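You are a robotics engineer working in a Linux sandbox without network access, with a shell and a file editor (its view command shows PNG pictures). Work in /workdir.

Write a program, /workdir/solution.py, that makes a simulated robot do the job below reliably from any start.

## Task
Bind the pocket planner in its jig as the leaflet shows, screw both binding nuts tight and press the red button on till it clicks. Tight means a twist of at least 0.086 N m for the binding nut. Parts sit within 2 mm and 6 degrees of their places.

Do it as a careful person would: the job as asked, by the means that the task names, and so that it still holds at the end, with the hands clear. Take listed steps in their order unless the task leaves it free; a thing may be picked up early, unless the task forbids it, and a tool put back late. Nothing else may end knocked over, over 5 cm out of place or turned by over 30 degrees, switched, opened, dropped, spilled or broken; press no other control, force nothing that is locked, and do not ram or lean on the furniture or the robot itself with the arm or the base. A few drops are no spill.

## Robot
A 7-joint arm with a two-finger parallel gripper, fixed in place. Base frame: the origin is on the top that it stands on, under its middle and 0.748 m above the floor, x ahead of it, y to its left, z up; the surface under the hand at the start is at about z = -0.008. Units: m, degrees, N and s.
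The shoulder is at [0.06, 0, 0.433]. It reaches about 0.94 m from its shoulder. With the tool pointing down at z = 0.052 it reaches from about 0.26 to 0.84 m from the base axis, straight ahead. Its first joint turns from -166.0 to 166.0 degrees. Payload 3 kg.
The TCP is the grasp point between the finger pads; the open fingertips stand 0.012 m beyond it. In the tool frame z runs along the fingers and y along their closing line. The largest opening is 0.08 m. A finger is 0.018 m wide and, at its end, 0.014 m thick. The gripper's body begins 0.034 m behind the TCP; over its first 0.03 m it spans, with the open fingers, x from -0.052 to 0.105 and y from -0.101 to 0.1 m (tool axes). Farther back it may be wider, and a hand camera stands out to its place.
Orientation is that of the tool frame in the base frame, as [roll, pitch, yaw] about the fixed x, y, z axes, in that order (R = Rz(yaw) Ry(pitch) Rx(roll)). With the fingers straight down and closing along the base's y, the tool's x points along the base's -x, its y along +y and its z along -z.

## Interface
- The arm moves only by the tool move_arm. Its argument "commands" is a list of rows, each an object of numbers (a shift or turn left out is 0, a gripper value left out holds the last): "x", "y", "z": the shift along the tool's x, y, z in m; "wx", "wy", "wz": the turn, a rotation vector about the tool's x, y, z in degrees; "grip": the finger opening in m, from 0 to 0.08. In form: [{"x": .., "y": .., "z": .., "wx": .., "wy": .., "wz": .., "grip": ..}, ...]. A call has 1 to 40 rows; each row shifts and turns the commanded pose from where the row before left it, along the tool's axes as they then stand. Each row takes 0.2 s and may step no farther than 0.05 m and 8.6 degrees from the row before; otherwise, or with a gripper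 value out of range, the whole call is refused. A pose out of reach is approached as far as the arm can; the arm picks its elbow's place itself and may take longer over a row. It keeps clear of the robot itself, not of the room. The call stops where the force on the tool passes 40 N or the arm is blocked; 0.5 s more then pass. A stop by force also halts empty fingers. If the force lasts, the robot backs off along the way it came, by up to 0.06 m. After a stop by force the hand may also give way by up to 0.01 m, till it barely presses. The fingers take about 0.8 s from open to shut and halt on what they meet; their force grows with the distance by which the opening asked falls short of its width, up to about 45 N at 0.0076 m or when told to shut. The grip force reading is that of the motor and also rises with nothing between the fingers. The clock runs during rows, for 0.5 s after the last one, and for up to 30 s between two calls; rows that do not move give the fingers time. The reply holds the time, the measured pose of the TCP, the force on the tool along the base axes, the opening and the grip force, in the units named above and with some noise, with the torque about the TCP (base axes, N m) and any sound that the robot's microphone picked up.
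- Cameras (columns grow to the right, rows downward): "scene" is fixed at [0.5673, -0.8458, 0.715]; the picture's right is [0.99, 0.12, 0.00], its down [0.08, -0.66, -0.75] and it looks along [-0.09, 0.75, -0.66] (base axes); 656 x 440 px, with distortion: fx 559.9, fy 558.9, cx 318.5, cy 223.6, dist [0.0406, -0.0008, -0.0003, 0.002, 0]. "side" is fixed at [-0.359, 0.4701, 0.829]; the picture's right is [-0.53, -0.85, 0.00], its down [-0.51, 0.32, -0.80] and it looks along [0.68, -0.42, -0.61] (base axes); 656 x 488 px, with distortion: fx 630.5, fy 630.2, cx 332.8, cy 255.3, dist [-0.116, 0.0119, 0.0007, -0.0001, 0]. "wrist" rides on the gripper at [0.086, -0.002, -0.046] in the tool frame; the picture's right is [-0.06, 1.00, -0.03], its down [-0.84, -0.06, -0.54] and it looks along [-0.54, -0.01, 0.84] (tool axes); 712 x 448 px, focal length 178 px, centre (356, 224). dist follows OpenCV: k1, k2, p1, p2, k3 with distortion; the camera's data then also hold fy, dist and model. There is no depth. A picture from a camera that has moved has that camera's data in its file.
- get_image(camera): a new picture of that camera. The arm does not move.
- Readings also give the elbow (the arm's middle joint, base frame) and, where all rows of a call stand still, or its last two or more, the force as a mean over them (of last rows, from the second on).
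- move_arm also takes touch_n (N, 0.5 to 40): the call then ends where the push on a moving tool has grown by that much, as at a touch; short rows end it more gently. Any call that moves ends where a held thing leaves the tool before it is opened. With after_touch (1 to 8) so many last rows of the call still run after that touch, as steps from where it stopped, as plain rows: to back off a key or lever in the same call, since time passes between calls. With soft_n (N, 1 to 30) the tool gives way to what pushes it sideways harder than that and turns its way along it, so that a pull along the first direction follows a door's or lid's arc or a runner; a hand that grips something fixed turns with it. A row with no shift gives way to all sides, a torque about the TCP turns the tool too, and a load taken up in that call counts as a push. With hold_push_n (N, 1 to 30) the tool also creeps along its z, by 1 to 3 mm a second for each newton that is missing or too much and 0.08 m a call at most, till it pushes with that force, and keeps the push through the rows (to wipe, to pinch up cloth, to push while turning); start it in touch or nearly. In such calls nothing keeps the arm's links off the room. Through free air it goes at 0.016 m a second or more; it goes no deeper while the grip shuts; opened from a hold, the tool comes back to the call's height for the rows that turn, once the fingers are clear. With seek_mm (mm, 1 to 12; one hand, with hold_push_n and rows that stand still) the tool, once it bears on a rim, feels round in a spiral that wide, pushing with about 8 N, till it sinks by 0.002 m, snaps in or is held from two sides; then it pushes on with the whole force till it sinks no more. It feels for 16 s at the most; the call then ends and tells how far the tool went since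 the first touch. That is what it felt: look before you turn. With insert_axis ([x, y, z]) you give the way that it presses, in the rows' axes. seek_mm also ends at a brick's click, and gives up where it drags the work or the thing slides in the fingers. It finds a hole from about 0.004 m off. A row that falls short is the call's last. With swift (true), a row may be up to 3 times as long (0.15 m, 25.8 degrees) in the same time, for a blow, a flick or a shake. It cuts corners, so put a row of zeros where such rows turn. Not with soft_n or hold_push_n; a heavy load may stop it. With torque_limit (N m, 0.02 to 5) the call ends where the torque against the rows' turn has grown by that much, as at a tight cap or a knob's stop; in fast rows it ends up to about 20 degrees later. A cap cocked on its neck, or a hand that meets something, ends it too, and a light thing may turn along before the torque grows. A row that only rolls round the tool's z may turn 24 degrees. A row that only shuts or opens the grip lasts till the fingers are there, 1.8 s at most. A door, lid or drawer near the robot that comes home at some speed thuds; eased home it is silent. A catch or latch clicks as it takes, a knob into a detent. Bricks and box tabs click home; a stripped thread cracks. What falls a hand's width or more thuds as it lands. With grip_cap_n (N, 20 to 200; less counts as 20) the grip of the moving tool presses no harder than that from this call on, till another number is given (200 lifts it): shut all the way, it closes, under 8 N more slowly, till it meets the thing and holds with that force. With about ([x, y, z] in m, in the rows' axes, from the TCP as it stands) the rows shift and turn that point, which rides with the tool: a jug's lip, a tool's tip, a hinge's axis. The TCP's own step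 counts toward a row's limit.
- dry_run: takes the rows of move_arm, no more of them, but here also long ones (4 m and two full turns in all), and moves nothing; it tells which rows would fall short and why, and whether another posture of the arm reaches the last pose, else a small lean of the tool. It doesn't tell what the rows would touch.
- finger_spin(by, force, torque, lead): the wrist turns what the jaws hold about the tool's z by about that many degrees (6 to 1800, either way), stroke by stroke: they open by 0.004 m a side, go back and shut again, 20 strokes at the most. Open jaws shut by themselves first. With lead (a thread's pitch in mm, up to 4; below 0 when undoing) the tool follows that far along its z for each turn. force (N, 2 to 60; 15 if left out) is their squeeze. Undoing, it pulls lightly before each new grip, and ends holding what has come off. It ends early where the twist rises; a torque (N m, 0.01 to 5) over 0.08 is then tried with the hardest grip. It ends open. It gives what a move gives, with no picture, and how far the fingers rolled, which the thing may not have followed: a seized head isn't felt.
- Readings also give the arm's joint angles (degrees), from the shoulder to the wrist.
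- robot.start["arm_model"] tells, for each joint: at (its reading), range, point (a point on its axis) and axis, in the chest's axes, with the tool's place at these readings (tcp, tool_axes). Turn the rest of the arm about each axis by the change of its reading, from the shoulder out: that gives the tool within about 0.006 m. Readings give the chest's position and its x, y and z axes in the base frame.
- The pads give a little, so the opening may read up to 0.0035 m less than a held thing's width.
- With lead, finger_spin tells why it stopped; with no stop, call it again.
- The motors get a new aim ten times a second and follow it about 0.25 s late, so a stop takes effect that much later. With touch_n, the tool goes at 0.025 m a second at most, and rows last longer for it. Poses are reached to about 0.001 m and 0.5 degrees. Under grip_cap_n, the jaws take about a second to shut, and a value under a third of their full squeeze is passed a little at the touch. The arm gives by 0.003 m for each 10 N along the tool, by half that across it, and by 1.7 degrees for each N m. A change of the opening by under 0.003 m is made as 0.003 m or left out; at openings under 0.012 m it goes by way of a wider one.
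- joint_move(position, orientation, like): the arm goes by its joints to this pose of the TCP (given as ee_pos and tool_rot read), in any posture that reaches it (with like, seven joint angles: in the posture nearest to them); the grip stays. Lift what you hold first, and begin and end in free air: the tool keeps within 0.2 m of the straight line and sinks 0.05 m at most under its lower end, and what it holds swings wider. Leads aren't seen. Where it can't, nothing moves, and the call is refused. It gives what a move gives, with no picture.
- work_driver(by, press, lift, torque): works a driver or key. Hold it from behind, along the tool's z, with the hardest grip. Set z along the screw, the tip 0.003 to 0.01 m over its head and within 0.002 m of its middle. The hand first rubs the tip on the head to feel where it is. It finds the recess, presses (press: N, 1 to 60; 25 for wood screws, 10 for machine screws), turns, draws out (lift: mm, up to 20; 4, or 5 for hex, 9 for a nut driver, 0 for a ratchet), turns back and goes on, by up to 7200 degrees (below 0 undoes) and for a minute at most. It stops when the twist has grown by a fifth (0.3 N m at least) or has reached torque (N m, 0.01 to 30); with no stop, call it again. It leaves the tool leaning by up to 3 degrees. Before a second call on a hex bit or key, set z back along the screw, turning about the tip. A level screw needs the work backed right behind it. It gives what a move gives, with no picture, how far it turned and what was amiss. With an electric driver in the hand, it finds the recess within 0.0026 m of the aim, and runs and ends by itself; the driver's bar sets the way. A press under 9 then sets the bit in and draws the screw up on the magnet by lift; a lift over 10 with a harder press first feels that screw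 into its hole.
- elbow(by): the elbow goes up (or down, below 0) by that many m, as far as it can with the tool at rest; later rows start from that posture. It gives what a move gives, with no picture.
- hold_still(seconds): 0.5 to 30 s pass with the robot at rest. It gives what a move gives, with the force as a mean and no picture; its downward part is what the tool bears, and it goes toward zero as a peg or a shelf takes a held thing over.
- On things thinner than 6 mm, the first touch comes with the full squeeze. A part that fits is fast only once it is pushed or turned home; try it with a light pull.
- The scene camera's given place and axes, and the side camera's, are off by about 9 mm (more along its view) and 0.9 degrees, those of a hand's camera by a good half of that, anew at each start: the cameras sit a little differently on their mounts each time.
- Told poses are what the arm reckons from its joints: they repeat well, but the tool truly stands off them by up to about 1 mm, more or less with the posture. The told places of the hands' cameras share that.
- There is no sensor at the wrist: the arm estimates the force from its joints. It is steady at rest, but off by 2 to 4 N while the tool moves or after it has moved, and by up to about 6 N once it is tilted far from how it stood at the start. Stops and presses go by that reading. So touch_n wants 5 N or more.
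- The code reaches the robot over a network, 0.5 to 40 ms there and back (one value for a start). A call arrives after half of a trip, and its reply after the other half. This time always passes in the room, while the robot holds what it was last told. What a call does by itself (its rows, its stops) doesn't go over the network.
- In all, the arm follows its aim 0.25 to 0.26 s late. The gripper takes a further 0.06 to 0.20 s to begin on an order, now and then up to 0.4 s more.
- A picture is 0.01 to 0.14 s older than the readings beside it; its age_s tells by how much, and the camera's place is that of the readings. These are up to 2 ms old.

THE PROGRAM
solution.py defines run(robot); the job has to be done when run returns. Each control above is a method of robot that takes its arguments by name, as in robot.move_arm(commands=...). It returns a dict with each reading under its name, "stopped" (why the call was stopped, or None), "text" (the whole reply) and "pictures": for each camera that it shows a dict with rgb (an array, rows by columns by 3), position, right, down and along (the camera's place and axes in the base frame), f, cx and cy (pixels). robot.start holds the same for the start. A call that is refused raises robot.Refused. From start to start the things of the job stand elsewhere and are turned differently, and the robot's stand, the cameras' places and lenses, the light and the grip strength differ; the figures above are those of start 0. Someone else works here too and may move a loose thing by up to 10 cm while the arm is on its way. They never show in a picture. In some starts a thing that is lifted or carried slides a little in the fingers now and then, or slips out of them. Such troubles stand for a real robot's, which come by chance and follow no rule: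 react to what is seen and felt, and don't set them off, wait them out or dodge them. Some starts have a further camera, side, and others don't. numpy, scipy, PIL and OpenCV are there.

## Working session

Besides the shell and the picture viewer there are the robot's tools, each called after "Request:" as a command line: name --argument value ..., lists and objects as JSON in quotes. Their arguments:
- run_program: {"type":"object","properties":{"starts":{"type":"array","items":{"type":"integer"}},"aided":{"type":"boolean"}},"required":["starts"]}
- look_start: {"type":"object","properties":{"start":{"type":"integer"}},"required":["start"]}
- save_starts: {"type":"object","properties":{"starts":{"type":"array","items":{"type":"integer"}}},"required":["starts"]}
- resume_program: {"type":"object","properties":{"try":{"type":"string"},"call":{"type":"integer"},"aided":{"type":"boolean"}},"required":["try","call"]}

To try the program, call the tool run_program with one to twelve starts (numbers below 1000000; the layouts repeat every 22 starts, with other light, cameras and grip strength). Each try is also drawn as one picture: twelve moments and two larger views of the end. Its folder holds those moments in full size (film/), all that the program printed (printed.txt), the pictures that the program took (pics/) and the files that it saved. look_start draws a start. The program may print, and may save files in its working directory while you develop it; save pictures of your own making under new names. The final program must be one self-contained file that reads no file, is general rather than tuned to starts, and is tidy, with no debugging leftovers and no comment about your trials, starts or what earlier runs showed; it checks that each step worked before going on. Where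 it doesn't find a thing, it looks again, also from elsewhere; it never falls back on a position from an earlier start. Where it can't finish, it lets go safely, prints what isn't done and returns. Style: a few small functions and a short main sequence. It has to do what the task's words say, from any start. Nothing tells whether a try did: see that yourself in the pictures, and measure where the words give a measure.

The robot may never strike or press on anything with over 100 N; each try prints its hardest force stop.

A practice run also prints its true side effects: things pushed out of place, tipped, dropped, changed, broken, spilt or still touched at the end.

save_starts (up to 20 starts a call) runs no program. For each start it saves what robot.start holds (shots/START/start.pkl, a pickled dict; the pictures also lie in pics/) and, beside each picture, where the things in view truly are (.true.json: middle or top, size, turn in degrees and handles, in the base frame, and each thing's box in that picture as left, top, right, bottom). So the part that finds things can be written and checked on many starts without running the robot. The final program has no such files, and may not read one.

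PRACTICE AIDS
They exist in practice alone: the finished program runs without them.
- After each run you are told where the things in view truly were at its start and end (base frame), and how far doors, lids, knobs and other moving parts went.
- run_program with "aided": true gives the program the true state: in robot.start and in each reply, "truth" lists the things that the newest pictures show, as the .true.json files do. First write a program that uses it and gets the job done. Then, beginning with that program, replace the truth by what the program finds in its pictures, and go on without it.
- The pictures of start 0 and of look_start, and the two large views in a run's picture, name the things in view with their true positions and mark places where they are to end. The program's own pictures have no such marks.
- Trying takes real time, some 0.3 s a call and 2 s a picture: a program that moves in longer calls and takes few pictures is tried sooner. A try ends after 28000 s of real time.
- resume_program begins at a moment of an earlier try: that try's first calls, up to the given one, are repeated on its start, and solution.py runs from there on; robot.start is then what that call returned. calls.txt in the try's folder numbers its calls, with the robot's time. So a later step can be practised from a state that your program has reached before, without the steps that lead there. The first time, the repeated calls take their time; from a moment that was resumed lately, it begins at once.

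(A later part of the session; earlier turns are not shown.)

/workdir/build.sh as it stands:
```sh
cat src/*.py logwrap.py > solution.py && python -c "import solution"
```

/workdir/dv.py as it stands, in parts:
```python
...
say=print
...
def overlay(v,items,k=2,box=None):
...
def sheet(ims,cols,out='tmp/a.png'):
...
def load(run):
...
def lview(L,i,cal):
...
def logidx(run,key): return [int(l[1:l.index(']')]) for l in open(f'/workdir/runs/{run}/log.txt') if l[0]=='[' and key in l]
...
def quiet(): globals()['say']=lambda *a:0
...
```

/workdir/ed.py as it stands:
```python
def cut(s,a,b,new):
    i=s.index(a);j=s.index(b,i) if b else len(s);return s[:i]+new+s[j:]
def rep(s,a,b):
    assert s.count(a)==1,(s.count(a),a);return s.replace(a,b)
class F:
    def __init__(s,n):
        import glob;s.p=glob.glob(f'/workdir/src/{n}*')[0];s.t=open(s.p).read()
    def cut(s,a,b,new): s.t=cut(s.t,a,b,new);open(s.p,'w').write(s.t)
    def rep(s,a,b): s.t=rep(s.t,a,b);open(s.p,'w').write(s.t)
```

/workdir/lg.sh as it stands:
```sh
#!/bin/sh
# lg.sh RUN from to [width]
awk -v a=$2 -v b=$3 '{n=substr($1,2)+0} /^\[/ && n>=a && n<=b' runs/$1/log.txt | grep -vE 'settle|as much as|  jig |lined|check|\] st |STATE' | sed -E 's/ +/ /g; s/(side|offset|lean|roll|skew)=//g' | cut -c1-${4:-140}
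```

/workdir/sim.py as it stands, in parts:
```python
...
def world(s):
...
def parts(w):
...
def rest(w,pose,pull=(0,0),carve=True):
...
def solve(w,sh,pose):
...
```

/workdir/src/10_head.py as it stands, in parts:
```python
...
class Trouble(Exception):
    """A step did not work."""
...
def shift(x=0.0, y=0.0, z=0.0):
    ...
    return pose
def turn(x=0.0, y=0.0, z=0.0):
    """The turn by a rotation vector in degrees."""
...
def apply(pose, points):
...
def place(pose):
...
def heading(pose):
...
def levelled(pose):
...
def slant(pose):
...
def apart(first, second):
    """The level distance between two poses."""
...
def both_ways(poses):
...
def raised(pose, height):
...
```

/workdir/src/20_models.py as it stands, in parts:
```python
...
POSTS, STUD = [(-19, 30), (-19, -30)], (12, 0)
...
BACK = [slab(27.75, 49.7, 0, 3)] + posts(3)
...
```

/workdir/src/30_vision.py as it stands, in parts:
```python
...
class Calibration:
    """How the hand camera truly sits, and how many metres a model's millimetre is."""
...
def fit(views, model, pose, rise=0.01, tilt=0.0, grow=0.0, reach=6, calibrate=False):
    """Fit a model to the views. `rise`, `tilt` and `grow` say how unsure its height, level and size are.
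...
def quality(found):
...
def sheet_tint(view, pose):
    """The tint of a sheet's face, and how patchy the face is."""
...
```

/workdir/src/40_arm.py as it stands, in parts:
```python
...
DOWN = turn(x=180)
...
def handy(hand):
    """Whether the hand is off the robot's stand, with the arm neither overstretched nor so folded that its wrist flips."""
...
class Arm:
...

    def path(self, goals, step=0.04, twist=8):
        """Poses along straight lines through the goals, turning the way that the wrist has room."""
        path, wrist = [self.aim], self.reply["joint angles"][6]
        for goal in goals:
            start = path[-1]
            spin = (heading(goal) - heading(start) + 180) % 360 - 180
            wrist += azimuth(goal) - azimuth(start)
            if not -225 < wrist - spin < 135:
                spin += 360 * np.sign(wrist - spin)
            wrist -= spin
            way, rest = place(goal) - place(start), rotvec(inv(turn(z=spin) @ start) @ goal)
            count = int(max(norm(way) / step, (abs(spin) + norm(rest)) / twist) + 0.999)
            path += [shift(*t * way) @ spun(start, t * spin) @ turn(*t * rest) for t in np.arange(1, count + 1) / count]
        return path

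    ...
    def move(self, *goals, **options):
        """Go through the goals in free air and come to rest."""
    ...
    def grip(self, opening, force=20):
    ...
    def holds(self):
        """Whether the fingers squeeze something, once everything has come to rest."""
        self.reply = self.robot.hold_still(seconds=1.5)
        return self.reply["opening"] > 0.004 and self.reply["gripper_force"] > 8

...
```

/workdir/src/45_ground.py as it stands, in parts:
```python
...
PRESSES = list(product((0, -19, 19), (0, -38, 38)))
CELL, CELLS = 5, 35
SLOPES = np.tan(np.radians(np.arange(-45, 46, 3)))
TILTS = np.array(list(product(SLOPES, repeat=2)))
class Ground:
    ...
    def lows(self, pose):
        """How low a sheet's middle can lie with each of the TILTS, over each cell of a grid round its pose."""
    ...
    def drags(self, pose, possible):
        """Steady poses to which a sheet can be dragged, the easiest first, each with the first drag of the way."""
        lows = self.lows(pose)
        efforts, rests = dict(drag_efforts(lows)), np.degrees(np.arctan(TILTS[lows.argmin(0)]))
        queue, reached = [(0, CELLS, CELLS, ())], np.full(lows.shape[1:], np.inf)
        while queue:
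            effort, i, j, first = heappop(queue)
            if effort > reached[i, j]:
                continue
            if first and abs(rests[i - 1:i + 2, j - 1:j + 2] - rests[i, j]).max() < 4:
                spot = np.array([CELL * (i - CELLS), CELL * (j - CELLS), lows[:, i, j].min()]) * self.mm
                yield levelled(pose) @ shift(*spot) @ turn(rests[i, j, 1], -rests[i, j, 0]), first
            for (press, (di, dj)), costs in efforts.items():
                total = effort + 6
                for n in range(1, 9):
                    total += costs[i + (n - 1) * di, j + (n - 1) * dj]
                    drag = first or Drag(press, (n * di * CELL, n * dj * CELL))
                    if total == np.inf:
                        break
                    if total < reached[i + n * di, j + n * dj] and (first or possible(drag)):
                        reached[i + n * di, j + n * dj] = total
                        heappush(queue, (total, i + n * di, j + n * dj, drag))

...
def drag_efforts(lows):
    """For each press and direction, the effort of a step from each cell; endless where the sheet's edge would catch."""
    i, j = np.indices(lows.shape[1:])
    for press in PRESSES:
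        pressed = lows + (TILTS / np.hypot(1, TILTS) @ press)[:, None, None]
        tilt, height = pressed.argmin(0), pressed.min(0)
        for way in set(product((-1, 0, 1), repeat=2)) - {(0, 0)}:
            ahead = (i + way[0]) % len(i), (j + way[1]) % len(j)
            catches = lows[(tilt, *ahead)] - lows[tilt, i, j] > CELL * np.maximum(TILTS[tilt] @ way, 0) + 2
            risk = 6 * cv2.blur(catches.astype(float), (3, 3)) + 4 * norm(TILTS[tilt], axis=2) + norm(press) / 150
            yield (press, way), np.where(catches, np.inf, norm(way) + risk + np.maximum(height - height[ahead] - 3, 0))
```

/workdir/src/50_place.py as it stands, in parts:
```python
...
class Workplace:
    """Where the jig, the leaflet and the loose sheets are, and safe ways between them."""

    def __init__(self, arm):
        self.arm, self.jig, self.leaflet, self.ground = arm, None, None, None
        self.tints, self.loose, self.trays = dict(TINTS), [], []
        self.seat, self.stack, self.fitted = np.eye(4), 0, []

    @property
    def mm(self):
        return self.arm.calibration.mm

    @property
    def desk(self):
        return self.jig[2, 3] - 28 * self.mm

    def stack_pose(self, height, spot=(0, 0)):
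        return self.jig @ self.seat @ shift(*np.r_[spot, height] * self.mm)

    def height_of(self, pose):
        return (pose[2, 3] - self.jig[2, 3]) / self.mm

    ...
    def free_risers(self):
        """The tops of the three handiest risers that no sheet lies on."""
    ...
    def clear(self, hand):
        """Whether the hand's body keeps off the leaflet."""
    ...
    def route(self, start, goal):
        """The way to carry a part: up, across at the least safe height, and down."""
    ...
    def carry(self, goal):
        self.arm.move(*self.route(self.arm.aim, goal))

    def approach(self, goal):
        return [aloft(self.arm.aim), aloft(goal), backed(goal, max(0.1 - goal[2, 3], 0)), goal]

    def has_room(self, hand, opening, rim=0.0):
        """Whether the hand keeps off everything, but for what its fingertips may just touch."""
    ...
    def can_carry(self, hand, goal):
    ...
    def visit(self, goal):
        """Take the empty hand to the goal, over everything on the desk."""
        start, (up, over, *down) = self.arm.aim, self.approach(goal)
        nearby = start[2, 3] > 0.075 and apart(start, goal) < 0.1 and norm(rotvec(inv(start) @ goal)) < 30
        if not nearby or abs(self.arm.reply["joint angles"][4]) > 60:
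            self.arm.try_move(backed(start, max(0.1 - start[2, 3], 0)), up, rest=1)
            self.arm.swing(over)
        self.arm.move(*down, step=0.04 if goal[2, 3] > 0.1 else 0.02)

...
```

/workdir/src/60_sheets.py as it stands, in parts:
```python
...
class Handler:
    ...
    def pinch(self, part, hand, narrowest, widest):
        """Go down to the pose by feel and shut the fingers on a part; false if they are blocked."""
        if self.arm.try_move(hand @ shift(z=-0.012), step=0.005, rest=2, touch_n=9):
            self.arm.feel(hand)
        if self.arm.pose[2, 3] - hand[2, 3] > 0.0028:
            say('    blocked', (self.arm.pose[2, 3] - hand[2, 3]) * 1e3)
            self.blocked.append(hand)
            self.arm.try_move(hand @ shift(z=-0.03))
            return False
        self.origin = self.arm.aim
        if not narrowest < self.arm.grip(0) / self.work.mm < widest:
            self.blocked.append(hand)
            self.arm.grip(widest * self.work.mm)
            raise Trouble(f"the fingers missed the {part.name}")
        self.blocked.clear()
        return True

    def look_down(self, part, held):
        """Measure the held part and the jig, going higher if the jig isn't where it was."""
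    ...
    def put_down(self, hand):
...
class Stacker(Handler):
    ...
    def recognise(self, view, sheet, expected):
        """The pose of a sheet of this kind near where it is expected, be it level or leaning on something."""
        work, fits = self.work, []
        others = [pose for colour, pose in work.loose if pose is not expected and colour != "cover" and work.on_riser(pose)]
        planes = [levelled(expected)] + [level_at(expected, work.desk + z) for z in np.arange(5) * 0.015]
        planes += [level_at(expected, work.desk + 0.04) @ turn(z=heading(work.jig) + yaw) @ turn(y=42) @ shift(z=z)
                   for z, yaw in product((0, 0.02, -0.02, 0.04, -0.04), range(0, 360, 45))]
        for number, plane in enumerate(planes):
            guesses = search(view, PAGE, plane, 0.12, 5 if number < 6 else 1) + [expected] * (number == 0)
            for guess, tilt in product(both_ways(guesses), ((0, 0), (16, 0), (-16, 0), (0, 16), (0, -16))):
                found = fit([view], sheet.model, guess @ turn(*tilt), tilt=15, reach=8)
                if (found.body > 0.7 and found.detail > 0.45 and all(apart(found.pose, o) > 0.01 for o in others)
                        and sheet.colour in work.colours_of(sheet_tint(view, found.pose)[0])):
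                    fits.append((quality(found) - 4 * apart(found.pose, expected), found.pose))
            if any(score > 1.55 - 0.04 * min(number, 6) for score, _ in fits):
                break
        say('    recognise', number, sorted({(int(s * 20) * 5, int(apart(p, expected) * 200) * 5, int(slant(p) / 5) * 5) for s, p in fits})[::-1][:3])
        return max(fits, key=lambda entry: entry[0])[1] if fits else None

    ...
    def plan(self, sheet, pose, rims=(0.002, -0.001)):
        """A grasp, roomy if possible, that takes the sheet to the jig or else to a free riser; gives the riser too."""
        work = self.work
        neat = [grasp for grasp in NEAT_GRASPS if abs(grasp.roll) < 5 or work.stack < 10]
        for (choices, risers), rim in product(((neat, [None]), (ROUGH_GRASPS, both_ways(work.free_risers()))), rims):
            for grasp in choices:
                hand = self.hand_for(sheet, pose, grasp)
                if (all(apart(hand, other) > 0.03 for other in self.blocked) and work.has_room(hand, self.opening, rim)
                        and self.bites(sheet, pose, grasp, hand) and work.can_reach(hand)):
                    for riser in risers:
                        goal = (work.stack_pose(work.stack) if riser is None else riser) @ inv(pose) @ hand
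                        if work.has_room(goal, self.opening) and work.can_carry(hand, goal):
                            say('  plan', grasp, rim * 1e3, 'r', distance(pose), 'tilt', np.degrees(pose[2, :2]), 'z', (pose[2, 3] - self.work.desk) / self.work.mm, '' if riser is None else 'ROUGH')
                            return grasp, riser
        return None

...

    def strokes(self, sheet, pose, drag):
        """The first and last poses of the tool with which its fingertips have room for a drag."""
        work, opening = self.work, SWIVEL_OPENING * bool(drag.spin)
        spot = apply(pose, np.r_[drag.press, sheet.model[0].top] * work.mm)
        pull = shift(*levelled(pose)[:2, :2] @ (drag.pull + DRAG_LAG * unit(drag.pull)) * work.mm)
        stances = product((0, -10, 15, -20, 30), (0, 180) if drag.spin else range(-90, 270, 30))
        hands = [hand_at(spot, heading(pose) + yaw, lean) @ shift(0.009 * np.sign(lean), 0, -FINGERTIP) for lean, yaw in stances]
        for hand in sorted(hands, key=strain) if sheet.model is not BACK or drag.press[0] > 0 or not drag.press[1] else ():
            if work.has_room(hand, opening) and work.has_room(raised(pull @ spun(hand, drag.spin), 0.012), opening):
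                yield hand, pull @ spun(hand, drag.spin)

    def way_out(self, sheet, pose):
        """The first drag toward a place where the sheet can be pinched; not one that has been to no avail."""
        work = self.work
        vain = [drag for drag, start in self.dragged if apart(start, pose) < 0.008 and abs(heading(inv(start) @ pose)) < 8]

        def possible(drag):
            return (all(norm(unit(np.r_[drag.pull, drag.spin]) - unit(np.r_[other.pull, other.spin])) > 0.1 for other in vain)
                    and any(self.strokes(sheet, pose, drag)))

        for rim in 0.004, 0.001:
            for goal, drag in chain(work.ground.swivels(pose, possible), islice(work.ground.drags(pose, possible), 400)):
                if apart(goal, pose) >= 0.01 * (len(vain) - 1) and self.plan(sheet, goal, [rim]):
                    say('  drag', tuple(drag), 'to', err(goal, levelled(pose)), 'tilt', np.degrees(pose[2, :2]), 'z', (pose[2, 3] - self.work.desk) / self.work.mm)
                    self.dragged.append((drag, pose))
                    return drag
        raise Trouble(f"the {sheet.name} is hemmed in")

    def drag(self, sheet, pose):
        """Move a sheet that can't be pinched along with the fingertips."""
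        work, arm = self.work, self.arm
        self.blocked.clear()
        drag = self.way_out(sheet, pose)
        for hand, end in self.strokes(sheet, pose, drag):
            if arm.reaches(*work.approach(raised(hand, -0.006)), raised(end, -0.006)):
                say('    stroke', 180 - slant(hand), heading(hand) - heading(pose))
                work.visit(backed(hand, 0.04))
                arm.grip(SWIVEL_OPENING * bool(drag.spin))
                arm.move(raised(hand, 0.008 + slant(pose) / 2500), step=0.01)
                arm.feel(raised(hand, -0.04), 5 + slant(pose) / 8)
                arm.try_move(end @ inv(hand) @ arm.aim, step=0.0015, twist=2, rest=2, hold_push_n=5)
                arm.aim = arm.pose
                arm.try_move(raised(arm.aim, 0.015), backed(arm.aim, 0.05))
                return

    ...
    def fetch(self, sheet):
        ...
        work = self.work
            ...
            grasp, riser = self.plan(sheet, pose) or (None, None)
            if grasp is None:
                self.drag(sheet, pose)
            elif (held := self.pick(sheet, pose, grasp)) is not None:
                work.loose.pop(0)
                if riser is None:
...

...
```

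View /workdir/tmp/a.png

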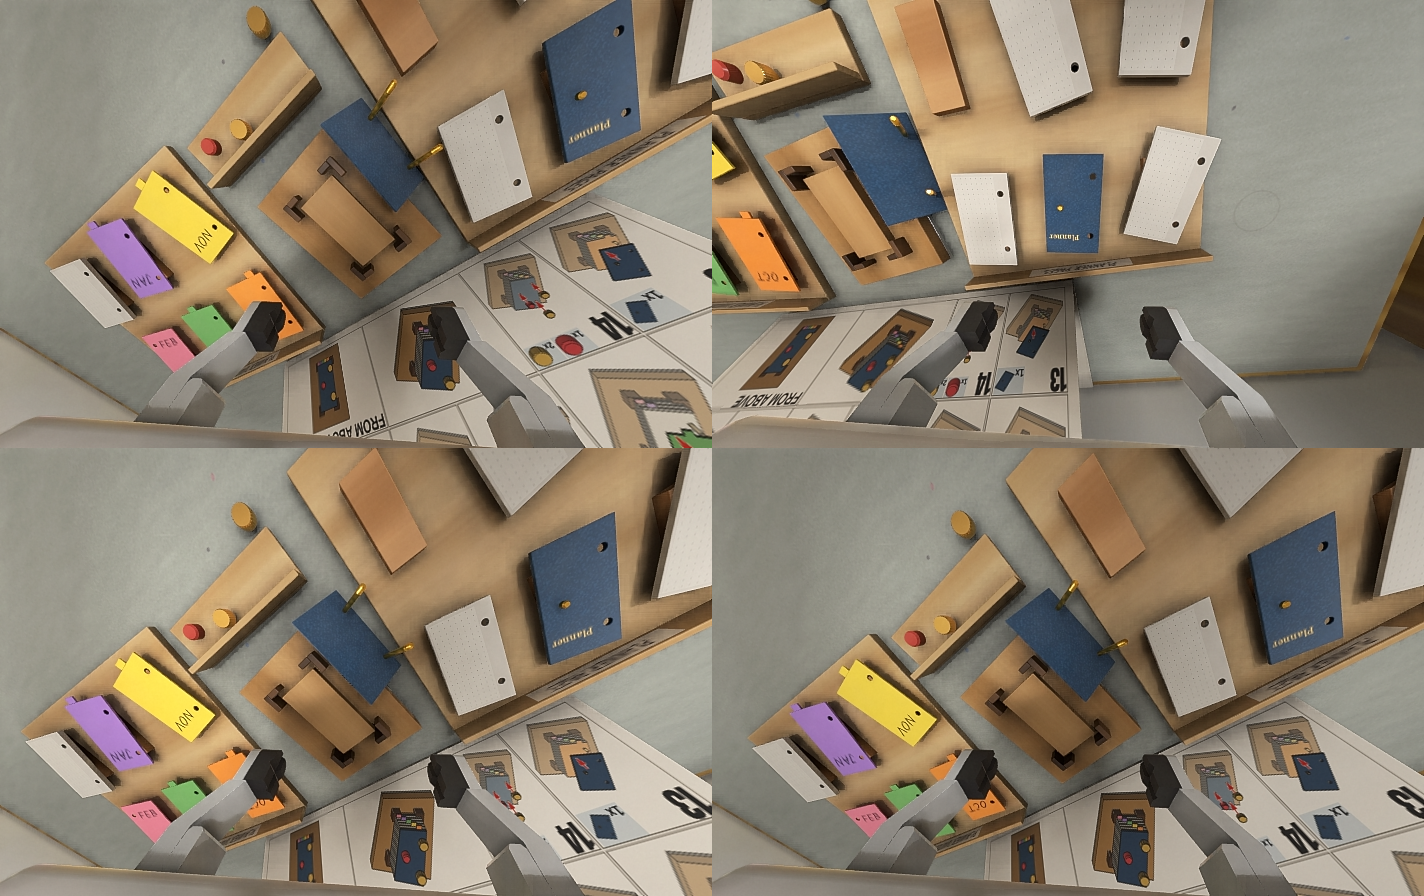

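```bash
cd /workdir; grep -n "_CAP =" logwrap.py; cat >> dv.py <<'E'
def calof(run):
    import re
    l=[l for l in open(f'/workdir/runs/{run}/log.txt') if '] cal ' in l][-1];g=[np.array(x.split(),float) for x in re.findall(r'\[([^\]]*)\]',l)[1:4]]
    c=Calibration();c.mm=float(l.split()[2])/1e3;c.mount=shift(*g[1]/1e3)@turn(*g[2]);return c
def calls(L,a,b):
    for i in range(a,b):
        n,k,o=L[i]
        if 'ee_pos' in o and n!='dry_run': print(i,n[:5],len(k.get('commands',[])),*[str(o.get(x)).replace(' ','') for x in ('ee_pos','tool_rot','ft_force','wrist_torque','opening')],np.round(o['joint angles']).astype(int),(o.get('stopped') or '')[:60])
E
cat > tmp/a.py <<'E'
from dv import *
r='036_start82';L=load(r);c=calof(r);I=[]
for i in [logidx(r,'recognise')[k] for k in (1,2,3,7,15,16)]:
    v=lview(L,i-1,c);t=[t for t in L[i-1][2]['truth'] if t['name']=='back cover'][0]
    g=shift(t['centre'][0]+.011,t['centre'][1],.004)@turn(z=8)@turn(y=-35)
    f=max((fit([v],BACK,g@turn(z=a),tilt=15,reach=8) for a in (-6,0,6)),key=quality)
    print(i,place(f.pose),slant(f.pose),f[1:],sheet_tint(v,f.pose));I.append(overlay(v,[(BACK,f.pose)],2,(330,330)))
print([l[:700] for l in open(f'runs/{r}/log.txt') if 'stock' in l][0][:100])
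sheet(I,3)
del L
L=load('036_start68');calls(L,270,311)
E
PYTHONPATH=$PYTHONPATH:. python3 tmp/a.py; ./lg.sh 036_start68 260 316
```

```text
5:_T0, _CAP = [0], 100 * 60
58 [0.287 0.342 0.008] 29.64691929687351 (np.float64(0.6548672566371682), np.float64(0.46835443037974683), np.float64(0.5461254612546126)) (array([-0.371,  0.391, -0.583], dtype=float32), np.float32(0.04342334))
62 [0.288 0.342 0.01 ] 28.295409005236692 (np.float64(0.7053571428571429), np.float64(0.4), np.float64(0.5330739299610895)) (array([-0.288,  0.324, -0.604], dtype=float32), np.float32(0.044072118))
66 [0.287 0.343 0.01 ] 37.63927912710015 (np.float64(0.8114754098360656), np.float64(0.8666666666666667), np.float64(0.8370044052863436)) (array([-0.558,  0.506, -0.465], dtype=float32), np.float32(0.03241148))
92 [0.29  0.342 0.009] 37.3964355601953 (np.float64(0.8859649122807017), np.float64(0.6643835616438356), np.float64(0.7615384615384615)) (array([-0.488,  0.467, -0.557], dtype=float32), np.float32(0.037343513))
261 [0.271 0.354 0.008] 38.35116799143633 (np.float64(0.39823008849557523), np.float64(0.2670807453416149), np.float64(0.32116788321167883)) (array([ 0.015, -0.079, -0.658], dtype=float32), np.float32(0.12671371))
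265 [0.264 0.355 0.003] 45.17694358469919 (np.float64(0.18421052631578946), np.float64(0.28289473684210525), np.float64(0.24060150375939848)) (array([ 0.024, -0.105, -0.677], dtype=float32), np.float32(0.31444657))
[34] stock 13 [('cover', 95, 85, 0.29), ('cover', 91, 50, 0.32), ('page', 96, 95, 0.18), ('page', 99
270 move_ 1 [0.5876,0.3007,0.0672] [-176.4,20.1,-64.9] [-0.7,0.4,-1.7] [0.02,0.01,0.09] 0.067 [   9   49   18  111   19   21 -111] 
272 move_ 9 [0.591,0.2975,0.0343] [-176.0,19.9,-64.7] [1.4,0.7,0.1] [-0.19,0.29,0.02] 0.067 [   9   54   18  108   18   18 -112] 
273 move_ 11 [0.5903,0.3023,0.0228] [-176.0,19.9,-64.7] [-0.3,-0.8,-0.6] [0.02,0.09,0.02] 0.0673 [  10   56   18  106   18   18 -112] 
274 move_ 1 [0.5902,0.302,0.0228] [-175.9,19.9,-64.7] [-1.1,-1.0,-1.2] [0.02,0.04,0.03] 0.0585 [  10   56   18  106   18   18 -112] 
275 move_ 26 [0.4531,0.0516,0.1011] [-175.7,19.9,131.4] [1.6,-0.6,-2.6] [-0.12,0.21,0.05] 0.0585 [ 22  38   8 133 107 -26 -32] 
277 move_ 3 [0.4523,0.053,0.1015] [-176.5,23.3,131.6] [0.6,-1.2,-2.5] [-0.05,-0.06,0.18] 0.0585 [ 32  38   0 136 101 -24 -22] 
278 move_ 4 [0.4522,0.0527,0.0866] [-176.6,23.3,131.6] [-0.3,0.2,-2.6] [-0.08,-0.03,0.2] 0.0585 [ 34  40  -2 137  97 -22 -16] 
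279 move_ 4 [0.4521,0.0528,0.0869] [-176.6,23.3,131.6] [1.4,0.5,-4.3] [-0.3,0.07,0.02] 0.0585 [ 34  40  -2 137  97 -22 -16] 
280 move_ 4 [0.4532,0.0529,0.0868] [-176.6,23.3,131.6] [0.3,0.5,-3.0] [-0.14,-0.04,0.17] 0.0585 [ 34  40  -2 136  98 -23 -17] 
281 move_ 4 [0.4525,0.0523,0.087] [-176.6,23.3,131.6] [1.2,-1.7,-2.2] [0.02,0.25,0.11] 0.0585 [ 34  40  -2 137  97 -22 -16] 
282 move_ 4 [0.4525,0.0524,0.087] [-176.6,23.3,131.6] [-0.1,-0.2,-2.1] [-0.08,-0.07,0.09] 0.0585 [ 34  40  -2 137  97 -23 -16] 
284 move_ 27 [0.4528,0.0532,0.0725] [-176.6,23.3,131.6] [-1.1,-1.0,-2.2] [0.01,-0.11,0.17] 0.0585 [ 38  43  -5 137  94 -20 -11] stopped in row 14: the force on the tool changed by as much 
285 move_ 20 [0.452,0.0531,0.0716] [-176.5,23.3,132.0] [-0.3,0.3,-1.4] [-0.07,0.02,0.03] 0.0585 [ 39  43  -6 138  91 -19  -8] 
286 move_ 15 [0.4522,0.0544,0.056] [-176.5,23.3,132.0] [-0.7,-0.5,-1.6] [-0.03,-0.03,0.1] 0.0585 [ 58  49 -22 136  98  -7  -7] 
288 move_ 9 [0.4524,0.0542,0.0868] [-176.5,23.3,132.0] [-1.2,-1.9,-2.4] [0.02,-0.02,0.09] 0.0585 [ 67  45 -30 144  79  -2  13] 
289 move_ 6 [0.4428,0.0742,0.0924] [-176.6,36.7,136.1] [1.0,0.0,-3.5] [-0.18,0.02,0.02] 0.0585 [ 78  52 -30 145  81 -12  21] 
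290 move_ 4 [0.4429,0.0735,0.0922] [-176.6,36.6,136.1] [-0.1,-1.6,-3.5] [-0.1,-0.09,0.19] 0.0585 [ 76  52 -29 145  81 -13  21] 
291 move_ 4 [0.443,0.0738,0.0923] [-176.5,36.6,136.1] [-0.4,0.4,-1.3] [-0.17,-0.1,0.03] 0.0585 [ 77  52 -30 145  81 -13  21] 
292 move_ 4 [0.4429,0.0728,0.0923] [-176.6,36.6,136.1] [0.4,0.1,-2.8] [-0.24,-0.12,0.1] 0.0585 [ 76  51 -29 145  80 -14  21] 
294 move_ 5 [0.4507,0.0584,0.0907] [-178.1,35.7,147.1] [-0.6,-1.6,-3.0] [-0.01,-0.12,0.25] 0.0585 [ 56  46 -21 154  40 -33  39] 
295 move_ 4 [0.4509,0.057,0.0902] [-178.1,35.7,147.1] [0.3,0.4,-1.4] [-0.2,0.05,0.11] 0.0585 [ 55  46 -20 154  40 -33  39] 
297 move_ 4 [0.454,0.0554,0.0898] [-177.6,36.0,146.9] [0.1,0.9,-2.0] [-0.14,-0.06,0.11] 0.0585 [ 56  46 -21 154  41 -32  38] 
298 move_ 4 [0.4538,0.0549,0.0901] [-177.6,36.0,146.9] [-1.0,-0.3,-2.8] [-0.12,-0.12,0.2] 0.0585 [ 56  46 -21 154  41 -32  38] 
299 move_ 4 [0.4543,0.0549,0.0902] [-177.6,36.0,146.9] [0.0,-0.5,-3.7] [-0.15,-0.11,0.03] 0.0585 [ 56  46 -21 154  41 -32  38] 
300 move_ 4 [0.4541,0.0543,0.0893] [-177.6,36.0,146.5] [0.4,-0.3,-1.5] [-0.08,0.02,0.13] 0.0585 [ 56  46 -21 153  41 -32  38] 
302 move_ 5 [0.4508,0.0614,0.0965] [-177.9,35.9,154.2] [0.3,0.4,-2.7] [-0.13,-0.07,0.05] 0.0585 [ 75  55 -44 159   0 -33  74] 
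303 hold_ 0 [0.4509,0.0618,0.0962] [-177.9,35.9,154.2] [0.2,0.5,-2.4] [-0.17,-0.05,0.05] 0.0585 [ 75  55 -44 159   0 -33  74] 
304 move_ 25 [0.4517,0.0633,0.0974] [-177.6,35.5,154.8] [-0.4,-0.7,-1.8] [-0.08,-0.01,0.09] 0.0585 [ 74  53 -43 159   2 -33  71] 
305 hold_ 0 [0.4517,0.0633,0.0973] [-177.6,35.5,154.8] [-0.3,-0.2,-1.6] [-0.04,-0.03,0.04] 0.0585 [ 74  53 -43 159   2 -33  71] 
306 move_ 40 [0.451,0.0627,0.0907] [-177.0,35.7,155.1] [0.4,-0.7,-2.5] [0.03,-0.06,0.12] 0.0585 [ 77  57 -46 158  -4 -33  80] 
307 move_ 40 [0.4503,0.0613,0.0832] [-176.4,35.9,154.9] [-2.3,-1.4,-0.1] [0.01,-0.18,0.27] 0.0585 [ 77  59 -46 158  -5 -33  82] 
308 move_ 40 [0.4507,0.0622,0.081] [-176.5,35.9,154.9] [-2.1,0.8,1.0] [-0.08,-0.12,0.12] 0.0585 [ 76  58 -44 157  -1 -33  78] stopped in row 5: the force on the tool changed by as much a
309 move_ 1 [0.4505,0.061,0.081] [-176.5,35.9,154.9] [-1.2,0.0,0.6] [-0.06,0.02,0.05] 0.0666 [ 76  58 -44 157  -1 -33  78] 
310 move_ 3 [0.4503,0.0613,0.1263] [-176.5,35.9,155.0] [-0.9,0.1,-2.9] [-0.12,-0.16,0.02] 0.0666 [ 80  49 -50 162  -2 -29  73] 
[260] change 1.065286
[260] == page block @9.1m cpu 0.9m
[265] recognise 0 [(195, 0, 0)]
[265] tray 0 [1.42 1.37 0.16] 0.5588 0.5575
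[267] plan Grasp(-90, -23, -20, 4) 2 r 0.6137 tilt [-0.37 0.15] z 14.64 
[272] hover [-0.04 -0.24 -0.15 -0.28 -0.21 0.02] 0.9452 0.9216
[277] held [ 0.97 -0.06 -1.97 -3.35 -0.77 -0.61] 0.9057 0.875
[284] held [-0.12 -0.18 -0.06 -0.14 -0.12 -0.21] 0.8857 0.7708
[285] lower left 16.98 height 33.01
[287] lower left 0.4824 height 17.46
[288] held [ 10.06 15.85 -16.3 -12.9 -0.56 -4.06] 0.9762 1
[288] down [ 8.86 14.05 -12.66 -13.12 -0.73 -4.03]
[294] held [ 2.35 -19.31 2.61 1.1 -1.23 -12.04] 0.8611 1
[297] held [ 0.52 -3.84 0.15 -0.53 0.42 0.61] 0.9412 0.96
[302] held [ 8.13 7.82 0.07 0.31 -0.26 -9.93] 0.75 1
[303] TROUBLE the arm fell short @10.3m cpu 1.0m
[316] change 0.04033305
[316] == page block @10.6m cpu 1.0m
```

View /workdir/tmp/a.png

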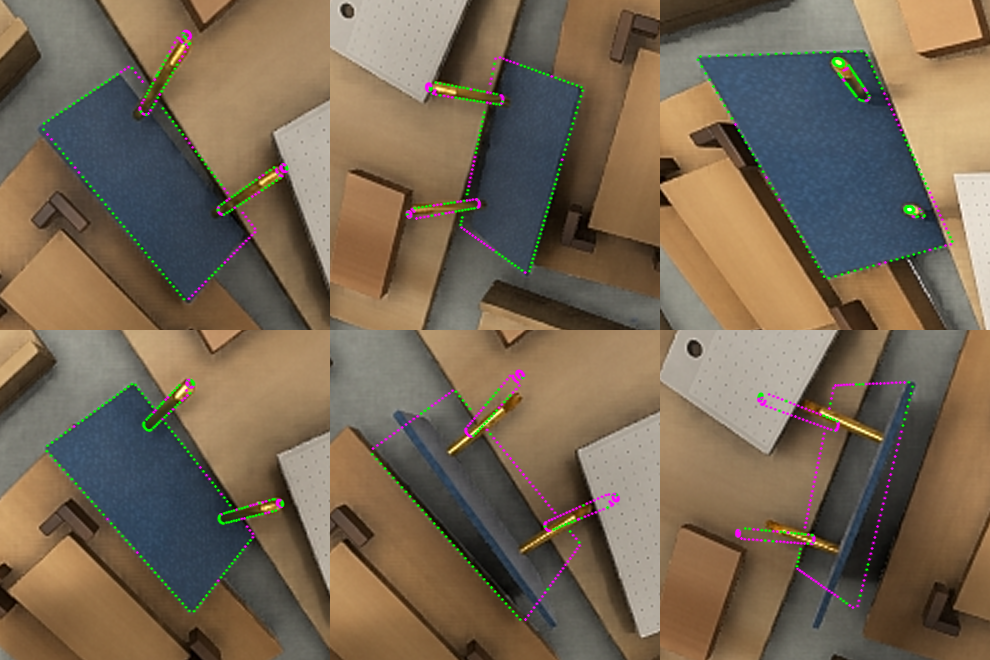

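```bash
cd /workdir && cat > tmp/a.py <<'E'
from dv import *
for s in (70,74,81,67,87,68,77,72,75,80,83):
    r=f'036_start{s}';L=load(r)
    Q=np.array([L[i-1][2]['joint angles'] for i in logidx(r,'lower left')])
    print(s,'q5',abs(Q[:,4]).max(),'q6',Q[:,5].min(),end=' | ')
    if s==83: print();calls(L,606,622)
    if s==77:
        print();c=calof(r);B=logidx(r,'blocked');calls(L,B[0]-4,B[0]+1);calls(L,B[4]-2,B[4])
        sheet([lview(L,i,c).rgb[...,::-1] for i in (B[0]-12,B[0]-1)],2)
    del L
E
PYTHONPATH=$PYTHONPATH:. python3 tmp/a.py; ./lg.sh 036_start77 507 560; ./lg.sh 036_start83 594 625 | grep -v fitting
```

```text
70 q5 45.4 q6 10.6 | 74 q5 67.9 q6 -4.6 | 81 q5 40.4 q6 6.9 | 67 q5 55.2 q6 -7.4 | 87 q5 102.9 q6 -24.0 | 68 q5 98.4 q6 -19.9 | 77 q5 124.1 q6 -25.6 | 
541 move_ 1 [0.1149,-0.3173,0.055] [-175.6,0.1,-62.7] [0.9,0.6,0.0] [-0.05,0.18,-0.02] 0.066 [ -89   32    2  159  -15  -10 -190] 
543 move_ 12 [0.1028,-0.2859,0.0212] [-176.1,-0.1,-62.7] [1.6,1.2,0.4] [-0.2,0.2,-0.04] 0.066 [ -84   41   -5  160  -19  -21 -187] 
544 move_ 11 [0.1033,-0.2862,0.0141] [-176.0,-0.2,-62.7] [1.8,1.2,1.2] [-0.11,0.13,-0.11] 0.066 [ -84   43   -5  159  -19  -21 -186] stopped in row 9: the force on the tool changed by as much a
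545 move_ 1 [0.1017,-0.2866,0.0389] [-176.3,0.2,-62.7] [1.2,0.2,-2.2] [-0.01,0.27,0.0] 0.066 [ -84   37   -5  162  -21  -18 -186] 
686 move_ 11 [0.1052,-0.3208,0.0203] [-177.1,0.0,-62.6] [2.4,0.5,0.4] [-0.02,0.33,-0.04] 0.0642 [ -84   41   -4  155  -19  -15 -186] 
687 move_ 11 [0.1061,-0.3208,0.0173] [-177.0,0.0,-62.6] [1.2,0.4,2.5] [-0.12,0.32,-0.03] 0.0642 [ -84   41   -4  155  -19  -16 -186] stopped in row 5: the force on the tool changed by as much a
72 q5 148.7 q6 -13.4 | 75 q5 49.6 q6 7.5 | 80 q5 114.8 q6 -26.2 | 83 q5 55.9 q6 -1.6 | 
606 move_ 1 [0.4177,-0.1991,0.0803] [180.0,-0.2,32.4] [-1.6,-0.4,-1.3] [0.03,0.07,0.07] 0.0261 [-20  30  -3 147  30   3  95] 
607 move_ 4 [0.4179,-0.199,0.045] [180.0,-0.2,32.4] [-2.0,-0.4,-0.3] [-0.08,-0.16,-0.12] 0.0261 [-24  37   1 144  31  -1  93] 
608 move_ 35 [0.4175,-0.1987,0.0061] [180.0,-0.2,32.4] [-0.6,0.5,-0.4] [-0.17,0.01,-0.1] 0.0261 [-27  44   4 140  31  -5  92] stopped in row 35: the force on the tool passed its limit at
609 move_ 5 [0.4182,-0.1988,0.0203] [180.0,-0.2,32.4] [0.1,-1.0,-1.2] [0.0,0.07,-0.11] 0.0261 [-26  42   3 142  32  -4  92] 
610 move_ 11 [0.4185,-0.1989,0.0086] [180.0,-0.2,32.4] [-0.5,0.8,0.2] [-0.2,0.1,-0.1] 0.0261 [-27  44   4 140  32  -5  92] 
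611 move_ 1 [0.4185,-0.1989,0.0086] [180.0,-0.2,32.4] [-0.5,0.8,0.3] [-0.21,0.11,-0.1] 0.0145 [-27  44   4 140  32  -5  92] 
612 move_ 4 [0.4184,-0.1988,0.0478] [180.0,-0.2,32.4] [-1.1,-0.2,-0.5] [-0.03,-0.14,-0.11] 0.0145 [-23  36   1 144  32  -1  92] 
614 move_ 27 [0.4685,-0.1434,0.0918] [-179.8,0.2,103.2] [-1.7,-1.3,-1.0] [0.09,0.03,-0.09] 0.0 [-17  28  -2 146   4   6  54] stopped in row 12: the held thing left the tool; the command
615 hold_ 0 [0.4686,-0.1436,0.0918] [-179.8,0.2,103.1] [-1.7,-1.3,-0.6] [0.07,0.02,-0.06] 0.0 [-17  28  -2 146   4   6  54] 
616 hold_ 0 [0.4686,-0.1436,0.0918] [-179.8,0.2,103.1] [-1.7,-1.4,-0.6] [0.08,0.02,-0.08] 0.0 [-17  28  -2 146   4   6  54] 
617 move_ 1 [0.4686,-0.1436,0.0917] [-179.8,0.2,103.1] [-1.7,-1.4,-0.5] [0.08,0.02,-0.07] 0.025 [-17  28  -2 146   4   6  54] 
618 move_ 1 [0.4686,-0.1436,0.0917] [-179.8,0.2,103.1] [-1.7,-1.3,-0.6] [0.07,0.03,-0.08] 0.08 [-17  28  -2 146   4   6  54] 
619 move_ 4 [0.4688,-0.1432,0.1801] [-179.8,0.2,103.1] [0.2,0.5,0.1] [0.04,-0.02,-0.25] 0.08 [-14  12  -5 150   2  18  56] 
620 joint 0 [0.577,-0.0271,0.18] [179.7,-12.0,-148.4] [0.1,0.0,-1.5] [-0.17,0.06,-0.04] 0.08 [  1  24  -2 126  -8  41 -26] 
621 move_ 4 [0.577,-0.0274,0.122] [179.8,-11.9,-148.6] [-2.0,1.0,-0.6] [-0.06,-0.1,-0.08] 0.08 [  1  32  -3 124  -9  34 -25] 
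[507] change 0.0282471
[507] == page block @17.1m cpu 1.9m
[512] recognise 1 [(175, 50, 15), (115, 50, 10)]
[516] measure [ 0.02 0.1 -0.12 -0.1 -0. 0.07]
[516] tray 1 [-0.38 -0.12 0.01] 0.7364 0.7372
[518] plan Grasp(-90, 23, 0, -4) 4 r 0.3072 tilt [8.96 0. ] z 4.819 
[518] drag ((0, 0), (-15, 15), 0) to [-15.24 15.24 -4.93 0. -9. 0. ] tilt [17.87 0.08] z 9.668 @17.3m cpu 1.9m
[519] stroke 0 -90
[532] recognise 0 [(190, 15, 10), (145, 15, 10)]
[536] measure [-0.17 -0.03 -0.35 -0.08 -0.17 0.05]
[536] tray 1 [-0.46 -0.67 -0.07] 0.8021 0.7998
[538] plan Grasp(-90, 23, 0, -8) 2 r 0.3109 tilt [12.11 0.08] z 6.55 ROUGH
[543] hover [ 0.52 -0.48 -0.17 -0.07 0.39 -0.05] 0.9583 0.8947
[545] blocked 4.95
[551] recognise 0 [(195, 0, 10)]
[555] measure [-0.01 0.05 -0.03 -0.09 -0.1 0.02]
[555] tray 1 [-0.32 -0.56 -0.07] 0.7888 0.7862
[557] plan Grasp(-90, 23, 0, -8) 4 r 0.3054 tilt [11.91 0. ] z 5.314 ROUGH
[557] drag ((19, 0), (0, 5), 0) to [ 0. 5.08 -1.45 -0. -12. 0. ] tilt [11.66 0.4 ] z 6.738 @18.2m cpu 2.0m
[558] stroke 0 -90
[594] sits [1.32 2.28 3.01] 0.2647 0.2976
[594] == button @40.2m cpu 1.3m
[601] found [ 417.95 -198.91 -3.9 ] 0 1.959
[601] tray 1 [-1.68 1.49 -0.04] 0.8015 0.794
[601] tray 2 [ 0.61 -0.31 -0.01] 0.9539 0.9486
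[603] plan 3 90 0 2.776e-14
[609] STOP move_arm stopped in row 35: the force on the tool passed its limit at 40 N (the readings are from after the stop); the commanded 
[609] floor True -2
[614] goal -90 0
[615] STOP move_arm stopped in row 12: the held thing left the tool; the commanded pose is now the measured one [-1.7, -1.3, -1.0]
[615] TROUBLE it slipped out of the fingers @40.6m cpu 1.4m
[623] sits [1.72 1.5 2.75] 0.2857 0.3154
[623] == button @40.7m cpu 1.4m
```

View /workdir/tmp/a.png

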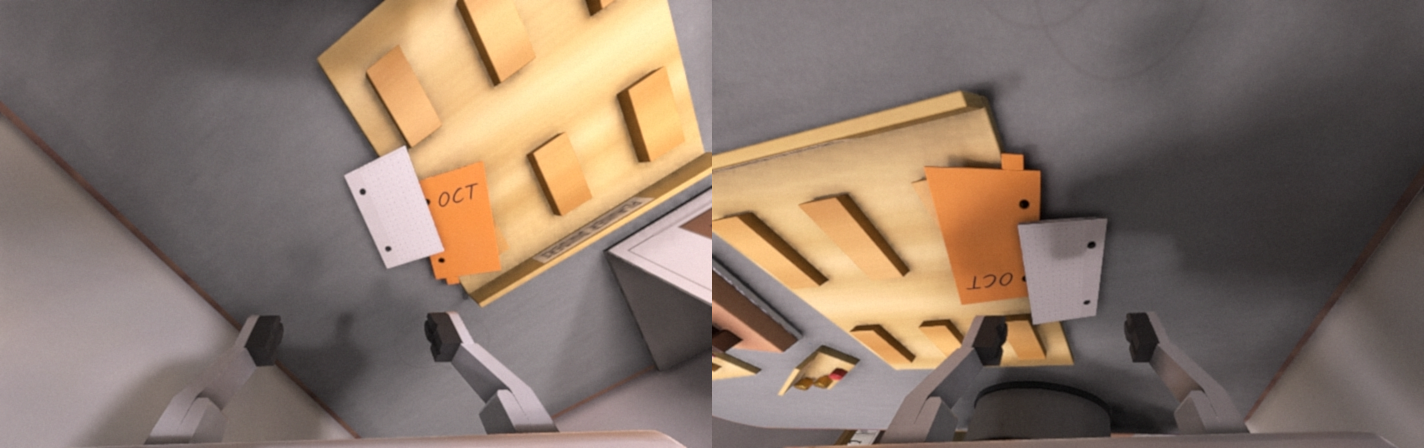

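```bash
cd /workdir && python3 - <<'E'
from ed import F
f=F('45')
f.rep("""        pressed = lows + (TILTS / np.hypot(1, TILTS) @ press)[:, None, None]
""","""        pressed = lows + (sines @ press + TIP_RADIUS * norm(sines, axis=1))[:, None, None]
""")
f.rep("    i, j = np.indices(lows.shape[1:])\n","    (i, j), sines = np.indices(lows.shape[1:]), TILTS / np.hypot(1, TILTS)\n")
f.rep("CELL, CELLS = 5, 35","CELL, CELLS, TIP_RADIUS = 5, 35, 9")
f.rep("            if first and abs(rests[i - 1:i + 2, j - 1:j + 2] - rests[i, j]).max() < 4:","            if first and norm(rests[i, j]) < 20 and abs(rests[i - 1:i + 2, j - 1:j + 2] - rests[i, j]).max() < 4:")
f.t=f.t.rstrip('\n')+'''


def in_vain(drag, start, pose):
    """Whether a drag has left a sheet near its start and far short of its aim."""
    moved = inv(levelled(start)) @ pose
    done, aim = np.r_[1000 * place(moved)[:2], heading(moved)], np.r_[drag.pull, drag.spin]
    return norm(done) < 30 and abs(slant(start) - slant(pose)) < 8 and done @ aim < 0.55 * aim @ aim


'''
open(f.p,'w').write(f.t)
f=F('60')
f.rep("if apart(start, pose) < 0.008 and abs(heading(inv(start) @ pose)) < 8]","if in_vain(drag, start, pose)]")
f.rep("apart(goal, pose) >= 0.01 * (len(vain) - 1)","apart(goal, pose) > 0.009 * max(len(vain), 1)")
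f.rep("""        raise Trouble(f"the {sheet.name} is hemmed in")
""","""        self.blocked.clear()
        self.dragged.clear()
        raise Trouble(f"the {sheet.name} is hemmed in")
""")
f.rep("""        self.blocked.clear()
        drag = self.way_out""","""        drag = self.way_out""")
f.rep("(found.body > 0.7 and found.detail > 0.45 and all(apart(found.pose, o) > 0.01 for o in others)\n","(found.body > 0.55 and found.detail > 0.45 and quality(found) > 1.2\n                        and all(apart(found.pose, other) > 0.01 for other in others)\n")
f.rep("""                        if work.has_room(goal, self.opening) and work.can_carry(hand, goal):
""","""                        at_ease = riser is not None or handy(goal @ turn(0.6 * grasp.roll, 0.6 * grasp.lean))
                        if at_ease and work.has_room(goal, self.opening) and work.can_carry(hand, goal):
""")
f.rep("    def strokes(self",'''    def lift_by_post(self, sheet, pose):
        """Take the back cover by one of its posts to a free riser; false if there is no way."""
        work = self.work
        for lean, side, post in product((0, 20, -20, 40, -40), (0, 180, 90, -90), POSTS):
            hold = shift(*np.r_[post, 26] * work.mm) @ turn(z=side) @ DOWN @ turn(y=lean)
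            hand = pose @ hold
            if all(apart(hand, other) > 0.01 for other in self.blocked) and work.has_room(raised(hand, -0.006), 0.02, 0.003):
                for riser in both_ways(work.free_risers()):
                    if work.has_room(riser @ hold, 0.02) and work.can_carry(hand, riser @ hold):
                        say('  plan post', lean, side, post, slant(pose))
                        work.visit(hand @ shift(z=-0.05))
                        self.arm.grip(0.02)
                        if self.pinch(sheet, hand, 1, 8):
                            self.put_down(riser @ hold)
                            work.loose[0] = sheet.colour, riser
                        return True
        return False

    def strokes(self''')
f.rep("""            if grasp is None:
                self.drag(sheet, pose)
""","""            if grasp is None:
                if not (sheet.model is BACK and self.lift_by_post(sheet, pose)):
                    self.drag(sheet, pose)
""")
f=F('50')
f.rep("""        self.arm.move(*self.route(self.arm.aim, goal))
""","""        self.arm.move(*self.route(self.arm.aim, goal))
        if self.arm.twisted:
            self.visit(goal)
""")
f.rep("""abs(self.arm.reply["joint angles"][4]) > 60""","self.arm.twisted")
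f=F('40')
f.rep("    def path(self",'''    @property
    def twisted(self):
        """Whether the forearm has rolled so far that the arm may lurch."""
        return abs(self.reply["joint angles"][4]) > 60

    def path(self''')
f.rep("""self.reply["opening"] > 0.004 and""","""self.reply["opening"] > 0.0015 and""")
E
sh build.sh; python3 lint.py
cat > tmp/a.py <<'E'
from sim import *
from multiprocessing import Pool
cv2.setNumThreads(0);quiet()
def one(s):
    w=world(s);o=[]
    for k,(sh,pose) in enumerate(parts(w)):
        if k in (1,2,6):
            sg=np.sign(apply(inv(w.jig),place(pose))[0])
            for x in (45,66):
                p=rest(w,w.jig@shift(sg*x*w.mm,-.025),carve=False);out,pl,e=solve(w,sh,p)
                o.append(f'{s} k{k} x{sg*x:.0f} t{slant(p):.0f} {[d[:2] if not d[2] else d[2] for d in out]} {pl and tuple(pl[0])} t{slant(e):.0f}'.replace(', ',','))
    return '\n'.join(o)
for r in Pool(2).imap(one,(16,0,5,9)): print(r)
E
time PYTHONPATH=$PYTHONPATH:. python3 tmp/a.py;  PYTHONPATH=$PYTHONPATH:. timeout 400 python3 tmp/mc.py
```

```text
unused truth_now
no attr Handler see_held 1115
16 k1 x-45 t27 [] (-90,12,0,0) t27
16 k1 x-66 t33 [((19,0),(0,15)),((19,0),(0,40)),((0,0),(-25,25))] (-90,42,0,0) t18
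16 k2 x45 t27 [((-19,0),(-30,0))] (-90,12,0,0) t0
16 k2 x66 t33 [((19,0),(-20,0)),((-19,0),(-30,0))] (-90,12,0,0) t0
16 k6 x45 t36 [((0,0),(-30,0))] (-90,12,0,0) t0
16 k6 x66 t33 [((19,38),(30,-30)),((19,-38),(35,0))] (-90,0,0,0) t0
0 k1 x-45 t27 [] (-90,12,0,0) t27
0 k1 x-66 t33 [((19,0),(0,-40)),((19,38),(0,-35)),((19,38),(10,-10))] (-90,0,0,0) t15
0 k2 x45 t27 [((-19,0),(-30,0))] (-90,12,0,0) t0
0 k2 x66 t45 [((0,0),(0,-40)),((-19,38),(0,-35))] (-90,0,0,0) t15
0 k6 x45 t36 [((0,0),(-30,0))] (-90,12,0,0) t0
0 k6 x66 t45 [((0,0),(0,-40)),((-19,38),(0,-35))] (-90,0,0,0) t15
5 k1 x-45 t27 [] (-90,12,0,0) t27
5 k1 x-66 t33 [((19,0),(-5,0)),((-19,0),(-40,0))] (-90,-23,-20,0) t7
5 k2 x45 t27 [((-19,0),(-30,0))] (-90,12,0,0) t0
5 k2 x66 t33 [((19,0),(-20,0)),((-19,0),(-30,0))] (-90,12,0,0) t0
5 k6 x45 t36 [((0,0),(-30,0))] (-90,12,0,0) t0
5 k6 x66 t33 [((0,0),(10,0)),((-19,-38),(35,35))] (-90,42,10,-8) t13
9 k1 x-45 t27 [] (-90,12,0,-4) t27
9 k1 x-66 t33 [((19,-38),(0,-35))] (-90,-12,0,0) t7
9 k2 x45 t27 [((-19,0),(-30,0))] (-90,12,0,0) t0
9 k2 x66 t33 [((19,0),(-20,0)),((-19,0),(-30,0))] (-90,12,0,0) t0
9 k6 x45 t36 [((0,0),(-30,0))] (-90,12,0,0) t0
9 k6 x66 t33 [((-19,0),(40,-40)),((-19,0),(10,10))] (-90,-23,-10,0) t15
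192 ok 192 drags [149  34   8   1] time 63 9
[]
real	0m17.802s
user	0m32.712s
sys	0m2.187s
```

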